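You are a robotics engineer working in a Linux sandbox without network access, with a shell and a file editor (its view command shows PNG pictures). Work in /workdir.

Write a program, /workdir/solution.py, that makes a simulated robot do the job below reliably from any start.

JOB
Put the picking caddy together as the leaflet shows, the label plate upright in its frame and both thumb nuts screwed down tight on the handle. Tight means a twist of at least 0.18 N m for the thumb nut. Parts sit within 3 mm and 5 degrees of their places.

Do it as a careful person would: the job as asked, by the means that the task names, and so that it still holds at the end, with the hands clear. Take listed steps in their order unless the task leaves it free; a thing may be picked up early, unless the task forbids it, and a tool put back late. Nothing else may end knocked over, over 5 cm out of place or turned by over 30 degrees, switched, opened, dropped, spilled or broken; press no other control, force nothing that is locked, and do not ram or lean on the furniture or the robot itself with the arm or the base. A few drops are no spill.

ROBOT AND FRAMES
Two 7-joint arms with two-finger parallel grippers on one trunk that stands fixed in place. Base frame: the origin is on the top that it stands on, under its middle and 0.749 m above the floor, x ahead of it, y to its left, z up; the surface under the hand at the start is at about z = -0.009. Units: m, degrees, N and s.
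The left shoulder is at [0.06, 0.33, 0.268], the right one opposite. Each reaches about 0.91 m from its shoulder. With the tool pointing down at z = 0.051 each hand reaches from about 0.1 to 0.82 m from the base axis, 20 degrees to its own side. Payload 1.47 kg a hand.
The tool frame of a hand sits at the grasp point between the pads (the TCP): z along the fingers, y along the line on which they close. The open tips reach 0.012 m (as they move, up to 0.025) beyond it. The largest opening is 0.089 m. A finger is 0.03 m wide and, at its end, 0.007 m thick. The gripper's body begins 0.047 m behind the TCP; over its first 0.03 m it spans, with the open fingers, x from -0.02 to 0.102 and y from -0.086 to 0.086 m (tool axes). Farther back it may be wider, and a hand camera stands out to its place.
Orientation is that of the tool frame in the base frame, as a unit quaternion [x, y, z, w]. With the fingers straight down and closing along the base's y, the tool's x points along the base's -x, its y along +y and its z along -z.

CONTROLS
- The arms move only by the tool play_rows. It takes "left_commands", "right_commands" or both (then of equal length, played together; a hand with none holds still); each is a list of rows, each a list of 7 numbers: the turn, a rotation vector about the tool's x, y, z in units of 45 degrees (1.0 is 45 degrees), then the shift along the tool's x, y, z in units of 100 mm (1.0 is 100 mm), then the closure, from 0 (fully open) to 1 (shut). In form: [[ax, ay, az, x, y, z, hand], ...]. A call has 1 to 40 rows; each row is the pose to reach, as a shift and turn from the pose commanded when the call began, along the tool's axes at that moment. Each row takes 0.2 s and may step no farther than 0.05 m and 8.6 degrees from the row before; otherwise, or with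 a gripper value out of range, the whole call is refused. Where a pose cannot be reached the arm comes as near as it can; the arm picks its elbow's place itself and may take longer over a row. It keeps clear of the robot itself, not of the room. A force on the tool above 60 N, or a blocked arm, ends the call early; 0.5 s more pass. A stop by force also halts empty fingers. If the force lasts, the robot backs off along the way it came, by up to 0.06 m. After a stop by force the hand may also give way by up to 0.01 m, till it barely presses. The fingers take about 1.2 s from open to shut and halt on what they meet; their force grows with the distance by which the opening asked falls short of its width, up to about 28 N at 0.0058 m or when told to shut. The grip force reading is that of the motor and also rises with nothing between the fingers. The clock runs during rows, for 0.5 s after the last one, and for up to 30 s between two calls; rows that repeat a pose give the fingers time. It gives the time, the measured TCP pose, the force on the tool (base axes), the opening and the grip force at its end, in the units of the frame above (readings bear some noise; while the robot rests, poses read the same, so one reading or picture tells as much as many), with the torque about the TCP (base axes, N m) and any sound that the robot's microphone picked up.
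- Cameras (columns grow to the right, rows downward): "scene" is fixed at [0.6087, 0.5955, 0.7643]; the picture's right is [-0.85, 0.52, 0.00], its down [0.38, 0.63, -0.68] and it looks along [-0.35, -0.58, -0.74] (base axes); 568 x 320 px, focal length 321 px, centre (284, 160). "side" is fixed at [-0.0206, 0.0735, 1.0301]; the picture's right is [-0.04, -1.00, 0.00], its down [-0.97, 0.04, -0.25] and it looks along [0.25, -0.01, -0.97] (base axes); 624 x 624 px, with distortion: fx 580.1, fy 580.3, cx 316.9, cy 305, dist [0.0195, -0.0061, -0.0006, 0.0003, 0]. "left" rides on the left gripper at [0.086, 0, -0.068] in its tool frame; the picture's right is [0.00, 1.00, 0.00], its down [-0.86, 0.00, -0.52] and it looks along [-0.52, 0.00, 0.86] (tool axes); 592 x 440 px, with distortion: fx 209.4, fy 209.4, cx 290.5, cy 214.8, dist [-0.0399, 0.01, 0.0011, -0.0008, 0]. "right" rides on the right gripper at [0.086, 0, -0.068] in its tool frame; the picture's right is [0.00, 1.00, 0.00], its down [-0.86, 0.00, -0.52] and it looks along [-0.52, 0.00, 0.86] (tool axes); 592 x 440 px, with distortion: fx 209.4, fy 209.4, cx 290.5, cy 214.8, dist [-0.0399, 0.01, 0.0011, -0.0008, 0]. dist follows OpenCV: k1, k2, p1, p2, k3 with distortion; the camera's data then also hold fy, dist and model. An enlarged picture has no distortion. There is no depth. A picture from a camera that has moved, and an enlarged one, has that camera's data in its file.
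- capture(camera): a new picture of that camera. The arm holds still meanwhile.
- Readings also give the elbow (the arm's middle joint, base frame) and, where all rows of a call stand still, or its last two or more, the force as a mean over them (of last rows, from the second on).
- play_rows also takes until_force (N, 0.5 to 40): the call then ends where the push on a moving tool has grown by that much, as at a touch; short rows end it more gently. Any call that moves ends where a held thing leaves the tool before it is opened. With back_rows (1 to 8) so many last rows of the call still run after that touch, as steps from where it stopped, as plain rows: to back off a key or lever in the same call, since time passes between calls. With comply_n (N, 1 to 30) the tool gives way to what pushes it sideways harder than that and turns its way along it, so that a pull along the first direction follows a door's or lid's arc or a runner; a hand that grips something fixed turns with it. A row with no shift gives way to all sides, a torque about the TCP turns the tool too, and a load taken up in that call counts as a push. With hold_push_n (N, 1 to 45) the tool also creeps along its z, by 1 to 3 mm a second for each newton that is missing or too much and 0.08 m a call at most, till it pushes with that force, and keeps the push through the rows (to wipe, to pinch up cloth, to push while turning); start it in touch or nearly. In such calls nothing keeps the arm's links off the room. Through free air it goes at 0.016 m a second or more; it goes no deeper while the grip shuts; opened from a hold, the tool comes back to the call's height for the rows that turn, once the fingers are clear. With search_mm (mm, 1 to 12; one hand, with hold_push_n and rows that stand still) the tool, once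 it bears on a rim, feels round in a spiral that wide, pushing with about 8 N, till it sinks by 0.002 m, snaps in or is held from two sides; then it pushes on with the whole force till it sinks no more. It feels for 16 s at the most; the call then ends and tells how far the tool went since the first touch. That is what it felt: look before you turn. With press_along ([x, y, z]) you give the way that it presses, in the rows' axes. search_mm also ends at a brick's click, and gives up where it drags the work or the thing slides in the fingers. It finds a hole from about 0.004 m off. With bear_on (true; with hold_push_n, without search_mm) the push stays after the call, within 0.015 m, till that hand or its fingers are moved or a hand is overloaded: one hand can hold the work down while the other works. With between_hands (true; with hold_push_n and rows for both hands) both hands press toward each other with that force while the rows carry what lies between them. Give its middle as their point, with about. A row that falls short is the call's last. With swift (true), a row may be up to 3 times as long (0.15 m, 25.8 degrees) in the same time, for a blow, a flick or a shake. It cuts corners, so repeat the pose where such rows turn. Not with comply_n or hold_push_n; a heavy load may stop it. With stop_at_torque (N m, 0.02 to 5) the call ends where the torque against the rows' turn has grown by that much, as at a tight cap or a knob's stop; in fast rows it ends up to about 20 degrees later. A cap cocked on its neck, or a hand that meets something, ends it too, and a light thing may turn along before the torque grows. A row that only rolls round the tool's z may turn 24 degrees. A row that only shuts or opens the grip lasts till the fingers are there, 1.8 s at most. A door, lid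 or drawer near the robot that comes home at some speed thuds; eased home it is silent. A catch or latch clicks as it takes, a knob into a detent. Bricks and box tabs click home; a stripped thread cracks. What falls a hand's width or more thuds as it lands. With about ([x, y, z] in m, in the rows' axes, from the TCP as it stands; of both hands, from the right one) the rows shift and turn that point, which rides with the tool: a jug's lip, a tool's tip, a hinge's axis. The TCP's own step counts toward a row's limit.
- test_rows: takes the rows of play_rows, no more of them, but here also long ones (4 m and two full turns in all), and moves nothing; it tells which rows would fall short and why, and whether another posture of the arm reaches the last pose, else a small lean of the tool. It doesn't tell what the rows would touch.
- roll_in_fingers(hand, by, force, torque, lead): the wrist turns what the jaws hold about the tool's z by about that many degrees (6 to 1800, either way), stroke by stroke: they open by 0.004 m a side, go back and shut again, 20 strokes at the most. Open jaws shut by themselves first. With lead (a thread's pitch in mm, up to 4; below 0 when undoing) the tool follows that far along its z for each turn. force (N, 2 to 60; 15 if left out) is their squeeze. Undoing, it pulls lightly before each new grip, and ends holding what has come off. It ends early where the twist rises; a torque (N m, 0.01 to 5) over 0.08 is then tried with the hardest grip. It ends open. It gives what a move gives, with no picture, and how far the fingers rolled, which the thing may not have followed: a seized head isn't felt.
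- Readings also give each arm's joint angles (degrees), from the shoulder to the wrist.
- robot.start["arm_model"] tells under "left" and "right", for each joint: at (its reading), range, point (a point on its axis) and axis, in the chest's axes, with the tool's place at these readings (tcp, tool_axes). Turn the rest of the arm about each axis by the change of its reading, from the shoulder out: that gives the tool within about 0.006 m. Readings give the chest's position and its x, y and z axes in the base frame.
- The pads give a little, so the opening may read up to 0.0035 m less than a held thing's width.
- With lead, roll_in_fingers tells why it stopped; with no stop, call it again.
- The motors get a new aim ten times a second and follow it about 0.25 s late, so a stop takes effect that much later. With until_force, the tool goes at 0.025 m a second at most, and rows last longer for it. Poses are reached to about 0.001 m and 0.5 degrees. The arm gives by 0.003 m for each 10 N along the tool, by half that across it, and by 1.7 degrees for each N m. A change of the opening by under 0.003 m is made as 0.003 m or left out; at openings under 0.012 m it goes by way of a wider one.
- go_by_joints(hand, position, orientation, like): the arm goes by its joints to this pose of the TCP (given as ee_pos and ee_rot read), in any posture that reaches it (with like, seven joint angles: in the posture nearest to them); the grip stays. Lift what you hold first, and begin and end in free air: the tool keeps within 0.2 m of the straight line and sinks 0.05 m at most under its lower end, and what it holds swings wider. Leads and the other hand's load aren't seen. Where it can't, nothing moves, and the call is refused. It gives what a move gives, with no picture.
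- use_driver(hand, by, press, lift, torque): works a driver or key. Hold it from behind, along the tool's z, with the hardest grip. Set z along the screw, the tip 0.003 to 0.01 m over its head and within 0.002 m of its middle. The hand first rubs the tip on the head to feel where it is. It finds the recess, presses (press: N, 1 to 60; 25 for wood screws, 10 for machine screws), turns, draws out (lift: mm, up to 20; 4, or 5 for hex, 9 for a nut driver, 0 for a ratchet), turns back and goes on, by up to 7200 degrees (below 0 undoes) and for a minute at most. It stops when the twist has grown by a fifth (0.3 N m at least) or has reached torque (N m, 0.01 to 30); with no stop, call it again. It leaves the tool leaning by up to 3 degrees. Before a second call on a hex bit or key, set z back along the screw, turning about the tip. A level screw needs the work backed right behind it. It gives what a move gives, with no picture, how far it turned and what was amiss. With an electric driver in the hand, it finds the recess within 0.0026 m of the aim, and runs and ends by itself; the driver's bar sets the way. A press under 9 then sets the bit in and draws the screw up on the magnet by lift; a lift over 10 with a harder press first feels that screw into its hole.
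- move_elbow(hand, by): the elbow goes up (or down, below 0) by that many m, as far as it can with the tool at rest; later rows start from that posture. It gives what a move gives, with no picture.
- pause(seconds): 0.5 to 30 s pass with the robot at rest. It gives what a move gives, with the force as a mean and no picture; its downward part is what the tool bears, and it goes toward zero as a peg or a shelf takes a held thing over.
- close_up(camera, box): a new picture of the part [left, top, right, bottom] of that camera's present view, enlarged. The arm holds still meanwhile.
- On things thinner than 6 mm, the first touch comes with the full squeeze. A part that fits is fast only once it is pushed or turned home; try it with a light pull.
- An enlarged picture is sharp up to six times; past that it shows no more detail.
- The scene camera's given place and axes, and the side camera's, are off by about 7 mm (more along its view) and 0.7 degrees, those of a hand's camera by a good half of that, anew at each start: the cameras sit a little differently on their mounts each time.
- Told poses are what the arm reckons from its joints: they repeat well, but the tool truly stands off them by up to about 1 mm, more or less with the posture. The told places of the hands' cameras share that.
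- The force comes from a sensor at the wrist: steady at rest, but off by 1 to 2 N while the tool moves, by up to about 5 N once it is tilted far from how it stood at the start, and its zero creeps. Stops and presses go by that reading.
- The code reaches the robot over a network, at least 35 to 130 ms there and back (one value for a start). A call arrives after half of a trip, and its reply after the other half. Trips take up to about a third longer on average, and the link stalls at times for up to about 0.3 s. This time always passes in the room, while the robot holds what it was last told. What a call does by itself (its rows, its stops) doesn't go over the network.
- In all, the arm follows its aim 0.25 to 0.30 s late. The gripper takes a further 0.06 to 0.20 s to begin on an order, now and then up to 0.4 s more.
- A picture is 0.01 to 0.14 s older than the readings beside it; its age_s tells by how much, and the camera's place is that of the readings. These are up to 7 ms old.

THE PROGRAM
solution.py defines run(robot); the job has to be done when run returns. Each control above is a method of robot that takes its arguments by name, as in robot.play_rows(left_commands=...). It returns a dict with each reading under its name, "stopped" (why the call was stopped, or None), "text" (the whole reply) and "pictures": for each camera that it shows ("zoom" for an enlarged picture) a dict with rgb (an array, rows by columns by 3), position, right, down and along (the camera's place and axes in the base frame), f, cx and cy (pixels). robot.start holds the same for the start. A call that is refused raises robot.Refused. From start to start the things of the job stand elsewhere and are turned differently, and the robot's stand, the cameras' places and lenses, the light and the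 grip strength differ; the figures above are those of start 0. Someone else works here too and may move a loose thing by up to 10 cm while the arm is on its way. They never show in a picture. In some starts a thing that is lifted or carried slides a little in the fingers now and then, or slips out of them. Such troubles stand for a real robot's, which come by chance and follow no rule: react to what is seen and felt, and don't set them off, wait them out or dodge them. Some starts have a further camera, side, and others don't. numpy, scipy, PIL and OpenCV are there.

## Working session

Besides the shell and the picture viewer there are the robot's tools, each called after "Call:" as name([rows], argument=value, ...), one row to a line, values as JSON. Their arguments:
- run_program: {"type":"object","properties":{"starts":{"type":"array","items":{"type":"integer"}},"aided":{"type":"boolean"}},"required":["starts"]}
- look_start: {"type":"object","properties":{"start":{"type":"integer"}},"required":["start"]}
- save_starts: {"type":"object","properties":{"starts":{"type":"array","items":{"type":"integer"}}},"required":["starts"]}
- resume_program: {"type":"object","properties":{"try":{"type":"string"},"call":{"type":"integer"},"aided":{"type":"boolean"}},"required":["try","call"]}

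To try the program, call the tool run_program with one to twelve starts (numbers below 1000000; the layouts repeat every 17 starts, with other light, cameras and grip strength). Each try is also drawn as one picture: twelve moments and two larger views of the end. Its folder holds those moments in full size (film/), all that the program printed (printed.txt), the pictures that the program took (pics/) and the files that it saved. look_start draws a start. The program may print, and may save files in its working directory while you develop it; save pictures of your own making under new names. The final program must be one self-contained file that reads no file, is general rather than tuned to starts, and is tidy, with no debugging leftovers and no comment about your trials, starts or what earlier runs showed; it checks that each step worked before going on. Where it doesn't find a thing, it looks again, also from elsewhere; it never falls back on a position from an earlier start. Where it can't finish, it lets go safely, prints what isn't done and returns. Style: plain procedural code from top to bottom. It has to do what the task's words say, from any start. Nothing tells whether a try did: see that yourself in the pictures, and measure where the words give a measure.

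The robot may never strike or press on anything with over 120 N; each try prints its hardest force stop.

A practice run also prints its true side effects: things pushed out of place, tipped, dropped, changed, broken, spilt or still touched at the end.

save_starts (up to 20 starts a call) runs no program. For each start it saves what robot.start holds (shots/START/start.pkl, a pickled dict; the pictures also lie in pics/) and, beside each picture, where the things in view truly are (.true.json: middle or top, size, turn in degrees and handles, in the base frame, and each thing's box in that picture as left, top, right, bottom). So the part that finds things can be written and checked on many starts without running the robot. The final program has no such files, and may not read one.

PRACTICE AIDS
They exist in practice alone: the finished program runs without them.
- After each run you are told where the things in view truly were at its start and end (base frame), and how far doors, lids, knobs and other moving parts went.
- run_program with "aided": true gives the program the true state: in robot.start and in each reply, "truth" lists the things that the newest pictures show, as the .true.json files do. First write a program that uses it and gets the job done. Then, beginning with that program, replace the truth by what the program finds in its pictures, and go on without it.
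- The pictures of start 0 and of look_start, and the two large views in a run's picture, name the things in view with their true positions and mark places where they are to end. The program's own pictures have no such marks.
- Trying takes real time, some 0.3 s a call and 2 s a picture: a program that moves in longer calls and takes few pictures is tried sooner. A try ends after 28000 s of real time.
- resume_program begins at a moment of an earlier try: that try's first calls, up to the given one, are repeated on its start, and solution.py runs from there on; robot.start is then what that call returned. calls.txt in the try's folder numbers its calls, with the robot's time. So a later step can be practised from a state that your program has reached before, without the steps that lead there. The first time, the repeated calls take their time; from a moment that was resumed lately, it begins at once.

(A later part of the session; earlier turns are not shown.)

```bash
cd /workdir && cat src/40_plan.py
```

```text
# ---------------------------------------------------------------- planning the ways

def raised(pose, height):
    return shift(z=height) @ pose


def obstacles(job, *ignored):
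    things = [thing for thing in job.things if not thing.lost and all(thing is not other for other in ignored)]
    return job.fixtures + [part for thing in things for part in moved(thing.pose, thing.shape.boxes)]


def hand_now(job, hand):
    return moved(tool(job, hand), hand_boxes(job.reading[hand + "_width"]))


def surroundings(job, hand, *ignored):
    """The obstacles and the other hand."""
    return obstacles(job, *ignored) + hand_now(job, OTHER[hand])


def clearance(boxes, others, enough=0.05):
    """The gap that two sets of boxes leave at least."""
    (a, half_a), (b, half_b) = (map(np.array, zip(*group)) for group in (boxes, others))
    between = (a[:, None] - b)[..., :3, 3]
    spans = [np.einsum("nij,nj->ni", np.abs(pose[:, :3, :3]), half) for pose, half in ((a, half_a), (b, half_b))]
    i, j = np.nonzero((np.abs(between) - spans[0][:, None] - spans[1]).max(-1) < enough)
    axes_a, axes_b = a[i, :3, :3], b[j, :3, :3]
    across = np.cross(axes_a[..., None], axes_b[..., None, :], axis=1).reshape(-1, 3, 9)
    axes = unit(np.concatenate([axes_a, axes_b, across + 1e-9], -1).swapaxes(1, 2))
    gaps = (np.abs(axes @ between[i, j, :, None]) - np.abs(axes @ axes_a) @ half_a[i, :, None]
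            - np.abs(axes @ axes_b) @ half_b[j, :, None])
    return gaps.max(1).min(initial=enough)


def detours(job, hand, start, end):
    """Lists of points by which to carry a thing round the open tub rather than across it, best first."""
    x, y, _ = placed(inv(job.tub.pose), end[:3, 3])
    around = placed(job.tub.pose, [(0.125, y, 0), (0.125, 0.17, 0), (x, 0.17, 0), (-0.125, 0.17, 0),
                                   (-0.125, y, 0), (-0.125, -0.17, 0), (x, -0.17, 0), (0.125, -0.17, 0)])
    options = [around[np.array([k + 3 * way, k + way, k])[-count:] % 8]
               for k, (way, count) in product((0, 2, 4, 6), [(1, 1), (1, 2), (-1, 2), (1, 3), (-1, 3)])]

    def cost(via):
        stops = np.array([pose[:3, 3] for pose in [start] + arc(hand, start, end, via)])
        points = np.linspace(stops[:-1], stops[1:], 20, axis=1).reshape(-1, 3)
        over_tub = np.all(np.abs(placed(inv(job.tub.pose), points)[:, :2]) < [0.1, 0.14], 1)
        return np.hypot(*np.diff(points[:, :2], axis=0).T) @ (1 + 5 * over_tub + 3 * (points[:, 0] < 0.2))[1:]

    direct = cost(())
    return [via for via in sorted(options, key=cost)[:2] if cost(via) < direct - 0.05]


def gap_along(path, boxes, room, enough):
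    return min(clearance(moved(pose, boxes), room, enough) for pose in [path[0]] + subdivide(path[0], path[1:], 0.015))


def climb(hand, pose, height, boxes, room):
    """Two poses by which a hand rises: straight at first, and once clear away from the columns and the end of its reach."""
    away = min((pose[:2, 3] - column for column in SHOULDER.values()), key=np.linalg.norm)
    inward, rise = SHOULDER[hand] - pose[:2, 3], max(height - pose[2, 3], 0)
    aside = (unit(away) * max(0.18 - np.linalg.norm(away), 0)
             + unit(inward) * max(np.linalg.norm(inward) + 0.46 * height - 0.76, 0))
    top = shift(*aside, rise) @ pose
    bends = [raised(pose, lift) for lift in np.arange(15 * MM, rise, 15 * MM) if aside.any()]
    return [next((bend for bend in bends if gap_along([bend, top], boxes, room, 6 * MM) > 5 * MM), raised(pose, rise)), top]


def routes(job, hand, start, end, body, load, room, vias=()):
    """Paths up, round the shoulder and down on which a hand's body and its load stay clear of the room."""
    tight = []
    for via, height in product([*vias, ()], (0.13, 0.17, 0.21, 0.27, 0.37)):
        up, down = (climb(hand, pose, job.table + height, body + load, room) for pose in (start, end))
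        across = arc(hand, up[1], down[1], via)
        gap = gap_along(up[1:] + across, body + load, room, 12 * MM)
        if gap > 1 * MM and gap_along([end] + down, body, room, 1 * MM) > 0:
            stops = [start] + up + across + [down[0], end]
            path = [b for a, b in zip(stops, stops[1:-1]) if not np.allclose(a, b, atol=1e-4)] + [end]
            if gap < 12 * MM:
                tight.insert(0, path)
            else:
                yield path
    yield from tight


def in_reach(job, hand, path, by_any_way=False):
    try:
        text = job.robot.test_rows(**as_rows(job, hand, path))["text"]
    except job.robot.Refused:
        return False
    if "every row is in reach" not in text: note("reach", hand, len(path), text[:260].replace("\n", " "))  # DEBUG
    return "every row is in reach" in text or by_any_way and "no clear posture" not in text


def load_of(job, hand):
    """The boxes of what a hand holds, in its own frame."""
    return moved(inv(job.held.grasp.pose), job.held.shape.boxes) if job.held and job.held.hand == hand else []


def way_to(job, hand, end):
    """A free path for a hand that its arm can follow, or None."""
    load = load_of(job, hand)
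    vias = detours(job, hand, job.aim[hand], end) if load and job.held.kind not in ("partition", "handle") else []
    paths = routes(job, hand, job.aim[hand], end, hand_boxes(job.reading[hand + "_width"]), load,
                   surroundings(job, hand, load and job.held), vias)
    return next((path for path in paths if in_reach(job, hand, path)), None)


def back_off(job, hand):
    """Move a hand out of a tight spot step by step: a little way to where it has the most room, then back the way it came."""
    load = load_of(job, hand)
    boxes, room = hand_boxes(job.reading[hand + "_width"]) + load, surroundings(job, hand, load and job.held)
    near = [shift(*step) @ job.aim[hand] for step in product((0, -0.03, 0.03), (0, -0.03, 0.03), (0.03, 0.005))]
    near.sort(key=lambda pose: -clearance(moved(pose, boxes), room))
    for poses in [near] + [[pose] for pose in job.trail[hand][:-15:-1]]:
        least = min(clearance(moved(job.aim[hand], boxes), room), 2 * MM) - 1 * MM
        for pose in poses:
            if gap_along([job.aim[hand], pose], boxes, room, 2 * MM) > least and in_reach(job, hand, [pose]):
                play(job, hand, subdivide(job.aim[hand], [pose], 0.02), until_force=10)
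                print("  backoff", len(poses))  # DEBUG
                yield pose
                break


def travel(job, hand, end):
    """Go to a pose by a free way, and feel the way down among the things."""
    path = way_to(job, hand, end) or next(filter(None, (way_to(job, hand, end) for _ in back_off(job, hand))), None)
    if path is None:
        raise Setback("there is no free way")
    if end[2, 3] < job.table + 0.125 and len(path) > 1:
        follow(job, hand, path[:-1])
        follow(job, hand, [end], until_force=10)
    else:
        follow(job, hand, path)


def park(job, hand):
    if hand not in job.parked:
        travel(job, hand, parked(hand))
        raise_elbow(job, hand)
        job.parked.add(hand)


def raise_hands(job):
    """Take the hands up from where they start, turn their wrists toward the middle of their range, and park them."""
    job.aim = {hand: tool(job, hand) for hand in HANDS}
    for hand in HANDS:
        up = raised(job.aim[hand], max(0.32 - job.aim[hand][2, 3], 0))
        follow(job, hand, [up, up @ turn(z=job.reading[hand + "_joint angles"][6] * SIDE[hand] / 3)])
        park(job, hand)


def take_turn(job, hand, opening):
    """Clear the way for an empty hand, and set its fingers in free air."""
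    if not job.held:
        park(job, OTHER[hand])
    job.parked.discard(hand)
    if job.opening[hand] != opening:
        if job.aim[hand][2, 3] < job.table + 0.12:
            follow(job, hand, climb(hand, job.aim[hand], job.table + 0.13, hand_boxes(job.opening[hand]), obstacles(job)))
        grip(job, hand, opening)
    raise_elbow(job, hand)


def strain(hand, pose):
    """How awkward a pose is for an arm."""
    points = placed(pose, [(0, 0, -0.25), (0, 0, 0), MOUNT[:3, 3]])
    radius, bearing, _, spin = to_polar(hand, pose @ shift(z=-0.25))[:4]
    crowding = 0.22 - np.hypot(*(points[:, :2] - SHOULDER[OTHER[hand]]).T).min()
    return ((max(0.27 - radius, radius - 0.6, 0) / 0.055) ** 2 + (max(crowding, 0) / 0.04) ** 2
            + ((spin - 180) / 135) ** 6 + (max(abs(bearing - 20 * SIDE[hand]) - 90, 0) / 10) ** 3)


# ---------------------------------------------------------------- choosing grasps

def grasps(shape):
    """Tool poses that hold a shape, in its frame. A pitched finger's leading corner goes as deep as the bite."""
    for place, yaw, pitch in product(shape.holds, (0, 180), (0, 8, -8, 18, -18, 30, -30, 42, -42, 52, -52)):
        if pitch == 0 or place.bite > 10 * MM:
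            corner = 15 * MM * np.sign(pitch)
            pose = (place.anchor @ turn(z=yaw) @ shift(corner * min(abs(pitch) / 45 - 1, 0), 0, place.bite)
                    @ turn(y=pitch) @ shift(corner, 0, -tip_reach(place.width)))
            yield altered(place, pose=pose, cost=place.cost + abs(pitch) / 8)


def poised(thing, grasp, gap=20 * MM):
    """The tool pose from which the fingers go straight into a grasp."""
    return thing.pose @ grasp.pose @ shift(z=-grasp.bite - gap)


def cramp(pose, opening, room):
    """A cost for the lack of room round a hand."""
    gap = clearance(moved(pose, hand_boxes(opening)), room, 5 * MM)
    return (5 * MM - gap) / (2 * MM) if gap > 1 * MM else np.inf


def repeats(thing, pose):
    """How often a tool pose has been tried for a thing."""
    return sum(np.allclose(pose, other, atol=0.02) for other in thing.tried)


def pick_options(job, thing):
    """The costs, hands and grasps with which a thing can be taken or is held."""
    options = [(0.0, thing.hand, thing.grasp)] if thing.hand else []
    for hand in set(HANDS) - {thing.hand}:
        room = surroundings(job, hand, thing) if thing.hand else obstacles(job, thing)
        for grasp in grasps(thing.shape):
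            pose = thing.pose @ grasp.pose
            cost = grasp.cost + strain(hand, pose) + 0.3 * (hand in job.parked) + 3 * (1 + pose[2, 2]) ** 2
            cost += sum(2 * (grasp.anchor is other.anchor) + 4 * np.allclose(grasp.pose, other.pose, atol=0.01) for other in thing.missed)
            if pose[2, 2] < 0.2 and cost < 20:
                options.append((cost + cramp(pose, grasp.opening, room), hand, grasp))
    return sorted((option for option in options if option[0] < 20), key=lambda option: option[:2])


def turned(thing, pose):
    """The poses in which a thing looks the same."""
    return [pose @ turn(z=yaw) for yaw in range(0, 360, thing.shape.period)]


def setting_costs(hand, grasp, goals, room):
    """The costs and poses of those goals at which a hand can set a thing."""
    costs = [(strain(hand, goal @ grasp.pose), goal) for goal in goals if (goal @ grasp.pose)[2, 2] < -0.6]
    return [(cost + cramp(goal @ grasp.pose, grasp.opening, room), goal) for cost, goal in costs if cost < 15]


def seating_costs(job, thing, seat, hand, grasp, room):
    """The same for its seat. That needs a grasp from the top, and for a nut one along its axis."""
    from_top = grasp.pose[2, 2] < (-0.999 if thing.kind == "nut" else -0.7)
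    return setting_costs(hand, grasp, turned(thing, job.tub.pose @ seat) if from_top else [], room)


def standing(job, room):
    """The obstacles other than the table."""
    return [(centre, half) for centre, half in room if centre[2, 3] > job.table - 0.02]


def free_places(job, thing, room):
    """The costs and poses of places on the table, between the arms, to set a thing down; a fallen nut any way up."""
    def crowding(pose):
        gap = clearance(moved(pose, thing.shape.boxes), standing(job, room), 0.08)
        return apart(pose, thing.pose)[0] + 1.5 * abs(pose[1, 3]) - 3 * gap + 10 * max(40 * MM - gap, 0) / MM

    poses = sorted((shift(x, y, job.table) @ turn(z=yaw) for x in np.arange(0.26, 0.5, 0.04)
                    for y in np.arange(-0.48, 0.5, 0.04) for yaw in range(0, thing.shape.period, 90)), key=crowding)[:2]
    places = [(0, pose) for pose in poses]
    if thing.kind == "nut" and thing.pose[2, 2] < 0.8:
        places.append((17, poses[0] @ shift(z=16 * MM) @ DOWN))
        for yaw in range(0, 360, 45):
            pose = poses[0] @ turn(z=yaw) @ shift(z=13.4 * MM) @ turn(y=90) @ turn(z=22.5) @ inv(middle(thing.shape))
            retakes = [cost for grasp in grasps(thing.shape) if grasp.pose[2, 2] < -0.6 and (pose @ grasp.pose)[2, 2] < -0.75
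                       for hand in HANDS for cost, _ in setting_costs(hand, grasp, [pose], room)]
            places.append((7 + min(retakes + [8]), pose))
    return places


def meeting_costs(job, hand, grasp, onward, room):
    """The costs and poses at which a hand can hold a thing out for the other to take with one of the onward grasps."""
    body = moved(grasp.pose, hand_boxes(grasp.opening))
    cost, second = next(((cost, other) for cost, other in onward if cramp(other.pose, other.opening, body) < 1), (0, None))
    options = []
    for y, yaw, lean in product((-0.2, 0, 0.2), (-35, 0, 35), (0, -40)) if second else ():
        a, b = grasp.pose[:3, 2], second.pose[:3, 2]
        pose = np.eye(4)
        pose[:3, :3] = Rotation.align_vectors([SIDE[hand] * Y, -Z], [b - a, a + b - 0.01 * grasp.pose[:3, 0]])[0].as_matrix()
        pose = shift(0.36, y, 0.21) @ turn(z=yaw) @ turn(y=lean) @ pose @ shift(*-grasp.anchor[:3, 3])
        over_tub = max(0.22 - abs(y - job.tub.pose[1, 3]), 0) / 0.1
        options.append((cost + over_tub + (abs(yaw) - lean) / 70 + strain(OTHER[hand], pose @ second.pose)
                        + cramp(pose @ second.pose, second.opening, room) + strain(hand, pose @ grasp.pose)
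                        + cramp(pose @ grasp.pose, grasp.opening, room), pose))
    return [(cost, pose, second) for cost, pose in sorted(options, key=lambda option: option[0])[:4]]


def carry_options(job, thing, seat):
    """The ways to get a thing on: to its seat, to a better place on the table, or to the other hand."""
    room, options, onward = obstacles(job, thing), [], {}
    for hand in HANDS:
        costs = [(grasp.cost + min([cost for cost, _ in seating_costs(job, thing, seat, hand, grasp, room)] + [9]), grasp)
                 for grasp in grasps(thing.shape)]
        onward[hand] = sorted(costs, key=lambda option: option[0])[:60]
    least = min(onward[hand][0][0] for hand in HANDS)
    places = [] if thing.shape.foot else free_places(job, thing, room)
    for cost, hand, grasp in pick_options(job, thing)[:50]:
        ends = [("table", extra + later + least + 5, goal, None) for later, place in places
                for extra, goal in setting_costs(hand, grasp, turned(thing, place), room)]
        if thing.measured:
            ends += [("seat", *end, None) for end in seating_costs(job, thing, seat, hand, grasp, room)]
        if thing.kind != "nut":
            ends += [("hand", extra + 10, *rest) for extra, *rest in meeting_costs(job, hand, grasp, onward[OTHER[hand]], room)]
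        for purpose, extra, goal, second in ends:
            extra += repeats(thing, goal @ grasp.pose) * (1 if purpose == "seat" else 5)
            options.append(SimpleNamespace(cost=cost + extra, hand=hand, grasp=grasp, goal=goal, purpose=purpose, second=second))
    return sorted((option for option in options if option.cost < 45), key=lambda option: option.cost)


def plan_carry(job, thing, seat):
    """The best of the ways to get a thing on that the arm can follow, or None."""
    ways, room = {}, obstacles(job, thing)
    for plan in carry_options(job, thing, seat)[:400]:
        hand, grasp = plan.hand, plan.grasp
        start, key = thing.pose @ grasp.pose, (hand, id(grasp))
        if key not in ways and hand != thing.hand:
            take_turn(job, hand, grasp.opening)
            way = way_to(job, hand, poised(thing, grasp))
            ways[key] = way + [start] if way and in_reach(job, hand, way + [start]) else None
        if ways.get(key, []) is not None:
            load = moved(inv(grasp.pose), thing.shape.boxes)
            onward = islice(routes(job, hand, start, plan.goal @ grasp.pose, hand_boxes(grasp.width), load, room), 3)
            if thing.hand == OTHER[hand] or any(in_reach(job, hand, ways.get(key, []) + path) for path in onward):
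                thing.tried.append(plan.goal @ grasp.pose)
                print(" plan", thing.kind, hand, "%s%.1f" % (plan.purpose, plan.cost), to_polar(hand, start).round(2), to_polar(hand, plan.goal @ grasp.pose).round(2), len(ways), grasp.width, (grasp.anchor[:3, 3] * 1e3).round())  # DEBUG
                return plan
    return None


# ---------------------------------------------------------------- choosing a way to push

def hemmed_in(thing, pose, around):
    """How hard it is to get at a thing that lies in a pose."""
    above = shift(*(pose @ middle(thing.shape))[:3, 3]) @ DOWN
    return (min(strain(hand, above @ turn(z=yaw)) for hand, yaw in product(HANDS, (0, 90, 180, 270)))
            + (30 * MM - clearance(moved(pose, thing.shape.boxes), around, 30 * MM)) / (8 * MM))


def push_steps(job, thing):
    """The costs and shifts along the table that nothing bars."""
    around, boxes = standing(job, obstacles(job, thing)), thing.shape.boxes
    least = min(clearance(moved(thing.pose, boxes), around), 0) - 1.5 * MM
    for angle, distance in product(range(0, 360, 15), (0.03, 0.06, 0.1)):
        step = shift(*distance * turn(z=angle)[:2, 0])
        if gap_along([thing.pose, step @ thing.pose], boxes, around, 1 * MM) > least:
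            yield hemmed_in(thing, step @ thing.pose, around) + 10 * distance, step


def push_starts(job, thing, step):
    """The costs and poses of shut fingers that stand just behind a thing, with their back or their side toward it."""
    way, centre = unit(step[:3, 3]), (thing.pose @ middle(thing.shape))[:3, 3]
    x, y, z = centre - way * (((centre - placed(thing.pose, thing.shape.edges[:, :3])) @ way).max() + 5 * MM)
    spot = shift(x, y, max(z - 12 * MM, job.table)) @ turn(z=np.degrees(np.arctan2(way[1], way[0])))
    for spin, lean, rake in product((0, 90, 180, 270), (0, 20, -20, 35, -35, 50, -50), (0, 15, -15, -35)):
        attitude = turn(y=rake) @ turn(x=lean) @ turn(z=spin) @ DOWN
        corners = placed(attitude, list(product((-15 * MM, 15 * MM), (-6.5 * MM, 6.5 * MM), [tip_reach(0)])))
        lowest = corners[corners[:, 2] < corners[:, 2].min() + 1 * MM].mean(0)
        yield (abs(lean) + abs(rake)) / 15 + (spin % 180 == 0), spot @ shift(-corners[:, 0].max(), *-lowest[1:]) @ attitude


def behind(pose):
    return raised(pose, 5 * MM) @ shift(z=-25 * MM)


def plan_push(job, thing):
    """A hand, and the poses between which it can push a thing into the open, or None."""
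    room, body, options = standing(job, obstacles(job, thing)), hand_boxes(0), []
    for outcome, step in push_steps(job, thing):
        for hand, (cost, pose) in product(HANDS, push_starts(job, thing, step)):
            cost += max(strain(hand, pose), strain(hand, step @ pose)) + 5 * repeats(thing, pose)
            if cost < 15:
                options.append((outcome + cost + cramp(pose, 0, room), hand, pose, step @ pose))
    options = (option for option in sorted(options, key=lambda option: option[0])
               if option[0] < 45 and gap_along(option[2:], body, room, 2 * MM) > 1 * MM)
    for cost, hand, start, end in islice(options, 300):
        take_turn(job, hand, 0)
        way = in_reach(job, hand, [start], by_any_way=True) and way_to(job, hand, behind(start))
        if way and in_reach(job, hand, way + [raised(start, 5 * MM), raised(start, -3 * MM), end, behind(end)]):
            thing.tried.append(start)
            print(" nudge", thing.kind, hand, round(cost, 1), to_polar(hand, start).round(2), (end - start)[:2, 3].round(3))  # DEBUG
            return hand, start, end
    return None
```

```bash
cd /workdir && cat src/50_look.py src/28_fallen.py
```

```text
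# ---------------------------------------------------------------- looking

def snapshot(job, hand, part=None):
    if part is None:
        picture = job.robot.capture(camera=hand)["pictures"][hand]
    else:
        picture = job.robot.close_up(camera=hand, box=part)["pictures"]["zoom"]
    view = make_view(picture, tool(job, hand), job.reading[hand + "_width"], job.correction[hand]); view.call = note("view"); return view  # DEBUG
    return make_view(picture, tool(job, hand), job.reading[hand + "_width"], job.correction[hand])


def close_views(job, hand, points, width=200):
    """Enlarged pictures, each of so many pixels of the hand camera's view, that cover the points."""
    lens, pose, views = job.lens[hand], tool(job, hand), []
    points = placed(lens.tool @ inv(pose), points)
    pixels = project(lens, points[in_sight(lens, points)])
    size, full = np.array([width, width * 3 // 4]), np.array(lens.rgb.shape[1::-1])
    while len(pixels) > 3 and len(views) < 4:
        covered = pixels[max(np.all(np.abs(pixels[:, None] - np.vstack([pixels, pixels.mean(0)])) < 0.45 * size, -1).T, key=sum)]
        corner = np.clip((covered.min(0) + covered.max(0) - size) / 2, 0, full - size).astype(int)
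        views.append(snapshot(job, hand, np.r_[corner, corner + size].tolist()))
        pixels = pixels[np.any((pixels < corner) | (pixels > corner + size), 1)]
    return views


def camera_over(x, y, z, yaw, pitch):
    """The tool pose that brings a hand camera to a place."""
    return shift(x, y, z) @ turn(z=yaw) @ DOWN @ turn(y=pitch) @ shift(*-MOUNT[:3, 3])


def survey(job, hand, height):
    """Pictures of a hand's side of the table from high up, with the camera turned many ways."""
    take_turn(job, hand, WIDEST)
    views = []
    for x, y, yaw, pitch in [(0.25, 0.62, 200, 10), (0.33, 0.50, 110, 15), (0.38, 0.42, 50, 15),
                             (0.42, 0.36, 180, 20), (0.40, 0.28, 290, 20), (0.32, 0.16, 270, 25),
                             (0.27, 0.12, 200, 0), (0.30, 0.07, 120, 20), (0.33, 0.05, 20, 15)]:
        path = way_to(job, hand, camera_over(x, y * SIDE[hand], height, yaw * SIDE[hand], pitch))
        if path:
            follow(job, hand, path)
            views.append(snapshot(job, hand))
    return views


def find_things(job, views):
    """List the things of the job. Those that the views don't show are marked as lost."""
    job.things, middle = [], np.zeros(2)
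    for kind, count, low, high in [("tub", 1, (0.12, -0.5), (0.5, 0.5)), ("leaflet", 1, (0.1, -0.5), (0.5, 0.5)),
                                   ("divider", 4, (-0.1, 0.13), (0.2, 0.48)), ("label", 1, (-0.18, 0.14), (0.1, 0.4)),
                                   ("partition", 1, (-0.05, -0.42), (0.25, -0.15)),
                                   ("handle", 1, (-0.35, -0.58), (0.42, 0.3)), ("nut", 2, (-0.35, -0.58), (0.42, 0.3))]:
        poses = find(SHAPES[kind], views, middle + low, middle + high, job.table, obstacles(job), count)
        for k in range(count):
            pose = poses[k] if k < len(poses) else shift(*middle + np.add(low, high) / 2)
            job.things.append(SimpleNamespace(kind=kind, shape=SHAPES[kind], pose=pose, rested=pose, lost=k >= len(poses),
                                              hand=None, seated=False, tight=False, measured=True, tried=[], missed=[]))
            print("found", kind, pose[:3, 3].round(4), round(heading(pose), 1), "LOST" * (k >= len(poses)))  # DEBUG
        middle = job.things[0].pose[:2, 3]
    job.tub = job.things[0]
    if job.tub.pose[0, 0] < 0:
        job.tub.pose = job.tub.pose @ turn(z=180)


def take_stock(job):
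    """Calibrate both hand cameras, and find the things, the table's height and the plates' stands."""
    views = []
    for hand in HANDS:
        own = survey(job, hand, 0.40)
        job.correction[hand] = calibrate(own)
        for view in own:
            view.pose = view.pose @ job.correction[hand]
        job.lens[hand] = own[0]
        views += own
    find_things(job, views)
    if any(thing.lost for thing in job.things):
        find_things(job, views + survey(job, "right", 0.37) + survey(job, "left", 0.37))
    if job.tub.lost:
        raise Setback("the tub is not to be seen")
    found = [thing for thing in job.things if not thing.lost]
    job.table = np.median([thing.pose[2, 3] - thing.shape.foot for thing in found]) - 0.3 * MM
    job.fixtures += moved(shift(z=job.table), [box(-999, 999, -999, 999, -99, -2)])
    print("table", round(job.table, 4), np.round([(t.pose[2, 3] - t.shape.foot - job.table) * 1e3 for t in found], 1))  # DEBUG
    for thing in found:
        thing.pose[2, 3] = job.table + thing.shape.foot
        if thing.shape.foot:
            length, width = {"partition": (25, 20), "divider": (30, 24), "label": (19, 19)}[thing.kind]
            job.fixtures += moved(thing.pose, [box(-length, length, s * 3, s * width, -5, 15) for s in (-1, 1)])


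def best_fit(job, thing, views, freedom, pivot=np.eye(4), tries=8):
    """Fit a thing from several starts within its freedom. Tells whether the views bear it out, and if so keeps its pose."""
    boxes = obstacles(job, thing) + [part for hand in HANDS for part in hand_now(job, hand)[:-2] if hand == thing.hand]
    guesses = [np.zeros(6), *np.random.default_rng(0).uniform(-freedom, freedom, (tries - 1, 6))]
    pose, support = max((fit(thing.shape.edges, thing.pose, views, freedom, boxes, pivot=pivot, guess=guess)
                         for guess in guesses), key=lambda result: result[1])
    share = colour_share(thing.shape, pose, views, boxes) if views else 0
    print("  refit", thing.kind, "held" if thing.hand else "", len(views), ((inv(thing.pose @ pivot) @ pose @ pivot)[:3, 3] * 1e3).round(1), twist(inv(thing.pose @ pivot) @ pose @ pivot).round(1), round(support, 2), round(share, 2))  # DEBUG
    note("refit", thing.kind, thing.hand, [view.call for view in views], thing.pose, pose, job.tub.pose, boxes, freedom, pivot)  # DEBUG
    if support > 0.25 and support * share > 0.15:
        thing.pose = pose
    return thing.pose is pose


def look_at(job, hand, *things):
    return [view for thing in things for view in close_views(job, hand, placed(thing.pose, thing.shape.edges[:, :3]))]


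def look_twice(job, hand, *things):
    """Close pictures from where a hand is and, for the depth, from a step to its side."""
    views, here, body = look_at(job, hand, *things), job.aim[hand], hand_boxes(job.opening[hand])
    room = surroundings(job, hand)
    for y, z in product((0.05, -0.05, 0.025, -0.025), (-0.015, -0.04)):
        there = here @ shift(0, y, z)
        if gap_along([here, there], body, room, 3 * MM) > 2 * MM and in_reach(job, hand, [there]):
            follow(job, hand, [there], 0.02)
            views += look_at(job, hand, *things)
            follow(job, hand, [here], 0.02)
            break
    return views


def viewpoints(hand, eye, point):
    """Tool poses from which a hand's camera sees a point from a place, the easiest first."""
    options = []
    for yaw, pitch in product(range(0, 360, 30), (-20, 0, 20, 40)):
        pose = camera_over(*eye, yaw, pitch)
        x, y, z = placed(inv(pose @ MOUNT), point)
        options.append((strain(hand, pose) + (x / z / 0.5) ** 2 + ((y / z + 0.3) / 0.3) ** 2 + abs(pitch) / 40, pose))
    return [pose for cost, pose in sorted(options, key=lambda option: option[0])[:4] if cost < 8]


def look_round(job, point, spread, height):
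    """Pictures of what lies round a point, from above and from three or four sides."""
    points = point + spread * np.array(list(product((-1, 0, 1), (-1, 0, 1), [0])))
    eyes = [point + height * np.r_[(0.35 if angle % 90 else 0.65) * turn(z=angle)[:2, 0], 1]
            for angle in (45, 135, 225, 315, 0, 90, 270, 180)]
    poses = {hand: [viewpoints(hand, eye, point) for eye in eyes] for hand in HANDS}
    views, visited = [], set()
    for hand in sorted(HANDS, key=lambda hand: 3 * (hand in job.parked) - sum(map(len, poses[hand][:4]))):
        take_turn(job, hand, WIDEST)
        for k in sorted(set(range(len(eyes))) - visited):
            path = len(visited) < 4 and next(filter(None, (way_to(job, hand, pose) for pose in poses[hand][k])), None)
            if path:
                follow(job, hand, path)
                views += close_views(job, hand, points, int(np.clip(750 * spread / height, 150, 400)))
                visited.add(k)
        if len(visited) >= 3:
            break
    return views


def search(job, thing):
    """Find a thing that has fallen or was moved: first near its last place, then farther round. Tells whether it did."""
    shape, boxes, found = thing.shape, obstacles(job, thing), []
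    centre = middle(shape)
    taken = [other.pose for other in job.things if other.kind == thing.kind and not other.lost]
    last = np.r_[(thing.pose @ centre)[:2, 3], job.table]
    tiles = [np.array([x, y, job.table]) for x, y in product((0.1, 0.36, 0.62), np.arange(-0.75, 0.8, 0.25))]
    for point in [last] + sorted(tiles, key=lambda tile: np.linalg.norm(tile - last))[:12]:
        views = look_round(job, point, 0.17, 0.32)
        guesses = [thing.rested] + find_fallen(shape, views, point, 0.18, boxes, taken) if views else []
        likely = ranked(shape, guesses, views, boxes, taken)
        note("search", thing.kind, [view.call for view in views], point, job.table, boxes, job.tub.pose, taken, likely)  # DEBUG
        print("  search", point.round(2), len(views), [round(m, 2) for m, _ in likely[:3]])  # DEBUG
        for pose in [pose for merit, pose in likely[:1] if merit > 0.33]:
            views = look_round(job, (pose @ centre)[:3, 3], 0.8 * shape.edges[:, 0].max(), 0.26) or views
            flips = [pose @ centre @ turn(y=angle) @ inv(centre) for angle in (0, 90, 180, 270)]
            flips = ranked(shape, flips, views, boxes, taken)
            found += sorted(flips, key=lambda flip: -flip[0] * (1 + chamfer_support(shape, flip[1], views, boxes)))[:1]
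            note("verify", thing.kind, [view.call for view in views], boxes, flips)  # DEBUG
            print("  verify", (pose @ centre)[:3, 3].round(3), len(views), [round(m, 2) for m, _ in flips[:2]])  # DEBUG
        if any(merit > 0.45 for merit, _ in found):
            break
    merit, pose = max(found, key=lambda entry: entry[0], default=(0, None))
    if merit > 0.3:
        thing.pose, thing.lost, thing.measured = pose, False, True
        print("  located", "(%.2f,%.2f,%.2f)t%.0f/%.2f" % (*(pose @ centre)[:3, 3], np.degrees(np.arccos(pose[2, 2])), merit))  # DEBUG
    return not thing.lost


def clues(view, shape, boxes):
    """An enlarged picture's traits, with wide patches of the colour toned down, and the depth to which nothing known hides things."""
    pixels = np.stack(np.meshgrid(*(np.arange(1.5, size, 4) for size in view.rgb.shape[1::-1])), -1)
    points = placed(view.pose, np.insert((pixels - view.centre) / view.focal, 2, 1, -1))
    depth = free_sight(view, points.reshape(-1, 3), boxes, 2 * MM).reshape(points.shape[:2]).astype(np.float32)
    layers = traits(view.image, shape.colour)
    width = int(5 * shape.edges[:, 0].max() * view.focal[0] / view.pose[2, 3])
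    layers[..., 2] *= 1.2 - 0.8 * cv2.blur(layers[..., 2], (width, width))
    return layers, cv2.resize(depth, view.rgb.shape[1::-1], interpolation=cv2.INTER_NEAREST)


def rate(shape, poses, views, layers):
    """Score many poses of a shape by the edges and the colour that the views have there."""
    edges = shape.edges[::len(shape.edges) // 45]
    samples = np.vstack([edges, np.c_[shape.spots, np.tile(np.r_[X, Z, -Z, 0], (len(shape.spots), 1))]]).T.astype(np.float32)
    total = count = 0
    for view, layer in zip(views, layers):
        local = (inv(view.pose) @ poses)[:, :3].astype(np.float32).swapaxes(0, 1)
        x, y, z = local[..., :3] @ samples[:3] + local[..., 3:]
        dx, dy, dz = local[..., :3] @ samples[3:6]
        dx, dy = dx - x * dz / z, dy - y * dz / z
        length = np.sqrt(dx * dx + dy * dy + 0.01)
        dx, dy = dx / length, dy / length
        eye = -(local[..., :3] * local[..., 3:]).sum(0)
        facing = np.maximum(*(eye @ face - (samples[:3] * face).sum(0) for face in (samples[6:9], samples[9:12]))) > 0
        u, v = (offset * float(view.focal[0]) / z + float(centre)
                for offset, centre in zip((x - samples[12] * dy, y + samples[12] * dx), view.centre))
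        cosine, sine, colour, depth = cv2.split(cv2.remap(layer, u, v, cv2.INTER_NEAREST))
        value = cosine * (dx * dx - dy * dy) - 2 * sine * dx * dy
        value[:, len(edges):] = colour[:, len(edges):]
        seen = facing & (z < depth + 4 * MM)
        total, count = total + value * seen, count + seen.astype(np.float32)
    edge, colour = (total[:, part].sum(1) / (count[:, part] + 0.15 * len(views)).sum(1)
                    for part in (slice(len(edges)), slice(len(edges), None)))
    return (edge + 0.1) * (colour + 0.2)


def middle(shape):
    return shift(*(shape.edges[:, :3].min(0) + shape.edges[:, :3].max(0)) / 2)


def scatter(places, turns):
    poses = np.tile(np.eye(4), (len(places), 1, 1))
    poses[:, :3, 3], poses[:, :3, :3] = places, turns.as_matrix()
    return poses


def plausibility(shape, pose, boxes, taken):
    """From 1 for a pose that rests on something known to 0 for one that floats, is sunk in, or is taken by a like thing."""
    centre = middle(shape)
    if any(apart(pose @ centre, other @ centre)[0] < 10 * MM for other in taken):
        return 0
    return np.clip(1.25 - abs(clearance(moved(pose, shape.boxes), boxes)) / (16 * MM), 0, 1)


def find_fallen(shape, views, point, spread, boxes, taken):
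    """Likely poses of a shape that lies any way round near a point on the table: many guesses, improved by chance."""
    chance, centre, count = np.random.default_rng(0), middle(shape), 90000
    hull = placed(inv(centre), shape.edges[::5, :3]).T
    strides = 8 * MM / np.r_[1, 1, 1, np.sqrt((hull ** 2).sum(0) - hull ** 2).max(1)]

    def lowest(poses):
        return (poses[:, 2, :3] @ hull).min(1) + poses[:, 2, 3] - point[2]

    angles = chance.uniform(0, 360, (count, 3))
    angles[:count // 2, 1:] = chance.choice([(90, 0), (90, 0), (0, 0), (180, 0)], count // 2)
    poses = scatter(point + chance.uniform(-spread, spread, (count, 3)), Rotation.from_euler("ZXY", angles, degrees=True))
    poses[:, 2, 3] += 0.08 * chance.random(count) ** 4 - lowest(poses)
    found = [clues(view, shape, boxes) for view in views]
    for blur, kept, rounds in ((4, 20000, 12), (3, 5000, 40), (1.5, 1200, 80)):
        layers = [np.dstack([cv2.GaussianBlur(layer, (0, 0), blur) * np.float32([blur, blur, 2]) / 2, depth]) for layer, depth in found]
        scores = np.concatenate([rate(shape, part @ inv(centre), views, layers) for part in np.array_split(poses, 10)])
        for pose in taken:
            scores[np.linalg.norm((poses - pose @ centre)[:, :3, 3], axis=1) < 10 * MM] = 0
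        best = np.argsort(-scores)[:kept]
        poses, scores = poses[best], scores[best]
        for _ in range(rounds):
            steps = chance.normal(0, strides, (kept, 6)) * (chance.random((kept, 6)) < 0.5) * chance.uniform(0.1, blur / 3, (kept, 1))
            others = poses @ scatter(steps[:, :3], Rotation.from_rotvec(steps[:, 3:]))
            others[:, 2, 3] -= np.minimum(lowest(others), 0)
            ratings = rate(shape, others @ inv(centre), views, layers)
            poses[ratings > scores] = others[ratings > scores]
            scores = np.maximum(scores, ratings)
    likely = []
    while scores.any() and len(likely) < 20:
        pose = poses[np.argmax(scores)]
        cosines = np.abs((poses * pose)[:, :3, :3].sum(1))
        alike = (cosines[:, 2] if shape.period < 90 else cosines.min(1)) > 0.95
        scores[alike & (np.linalg.norm((poses - pose)[:, :3, 3], axis=1) < 8 * MM)] = 0
        if sum(apart(pose, other)[0] < 0.06 for other in likely) < 5 and plausibility(shape, pose @ inv(centre), boxes, taken) > 0.4:
            likely.append(pose)
    return [pose @ inv(centre) for pose in likely]


def ranked(shape, poses, views, boxes, taken):
    """Fit some poses freely. Gives their merits and the fitted poses, best first."""
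    results = []
    for start in poses:
        pose, support = fit(shape.edges, start, views, leeway(5, 5, 5, 8, 8, 8), boxes, (4, 3, 2, 1.2, 1), middle(shape))
        shown = np.mean([len(outline(view, shape.edges, pose, boxes)[0]) for view in views]) / len(shape.edges)
        merit = support * colour_share(shape, pose, views, boxes) * min(shown / 0.4, 1)
        results.append((merit * plausibility(shape, pose, boxes, taken), pose))
    return sorted(results, key=lambda result: -result[0])


def chamfer_support(shape, pose, views, boxes):
    """How well the views show the cut corners that mark a plate's lower edge."""
    slanted = shape.edges[np.abs(np.abs(shape.edges[:, 5]) - 0.707) < 0.01]
    poses = [fit(shape.edges, pose, [view], leeway(1, 1, 1), boxes, (1, 0.7, 0.4))[0] for view in views]
    return np.mean([fit(slanted, own, [view], leeway(), boxes, (0.4,))[1] for own, view in zip(poses, views)])
```

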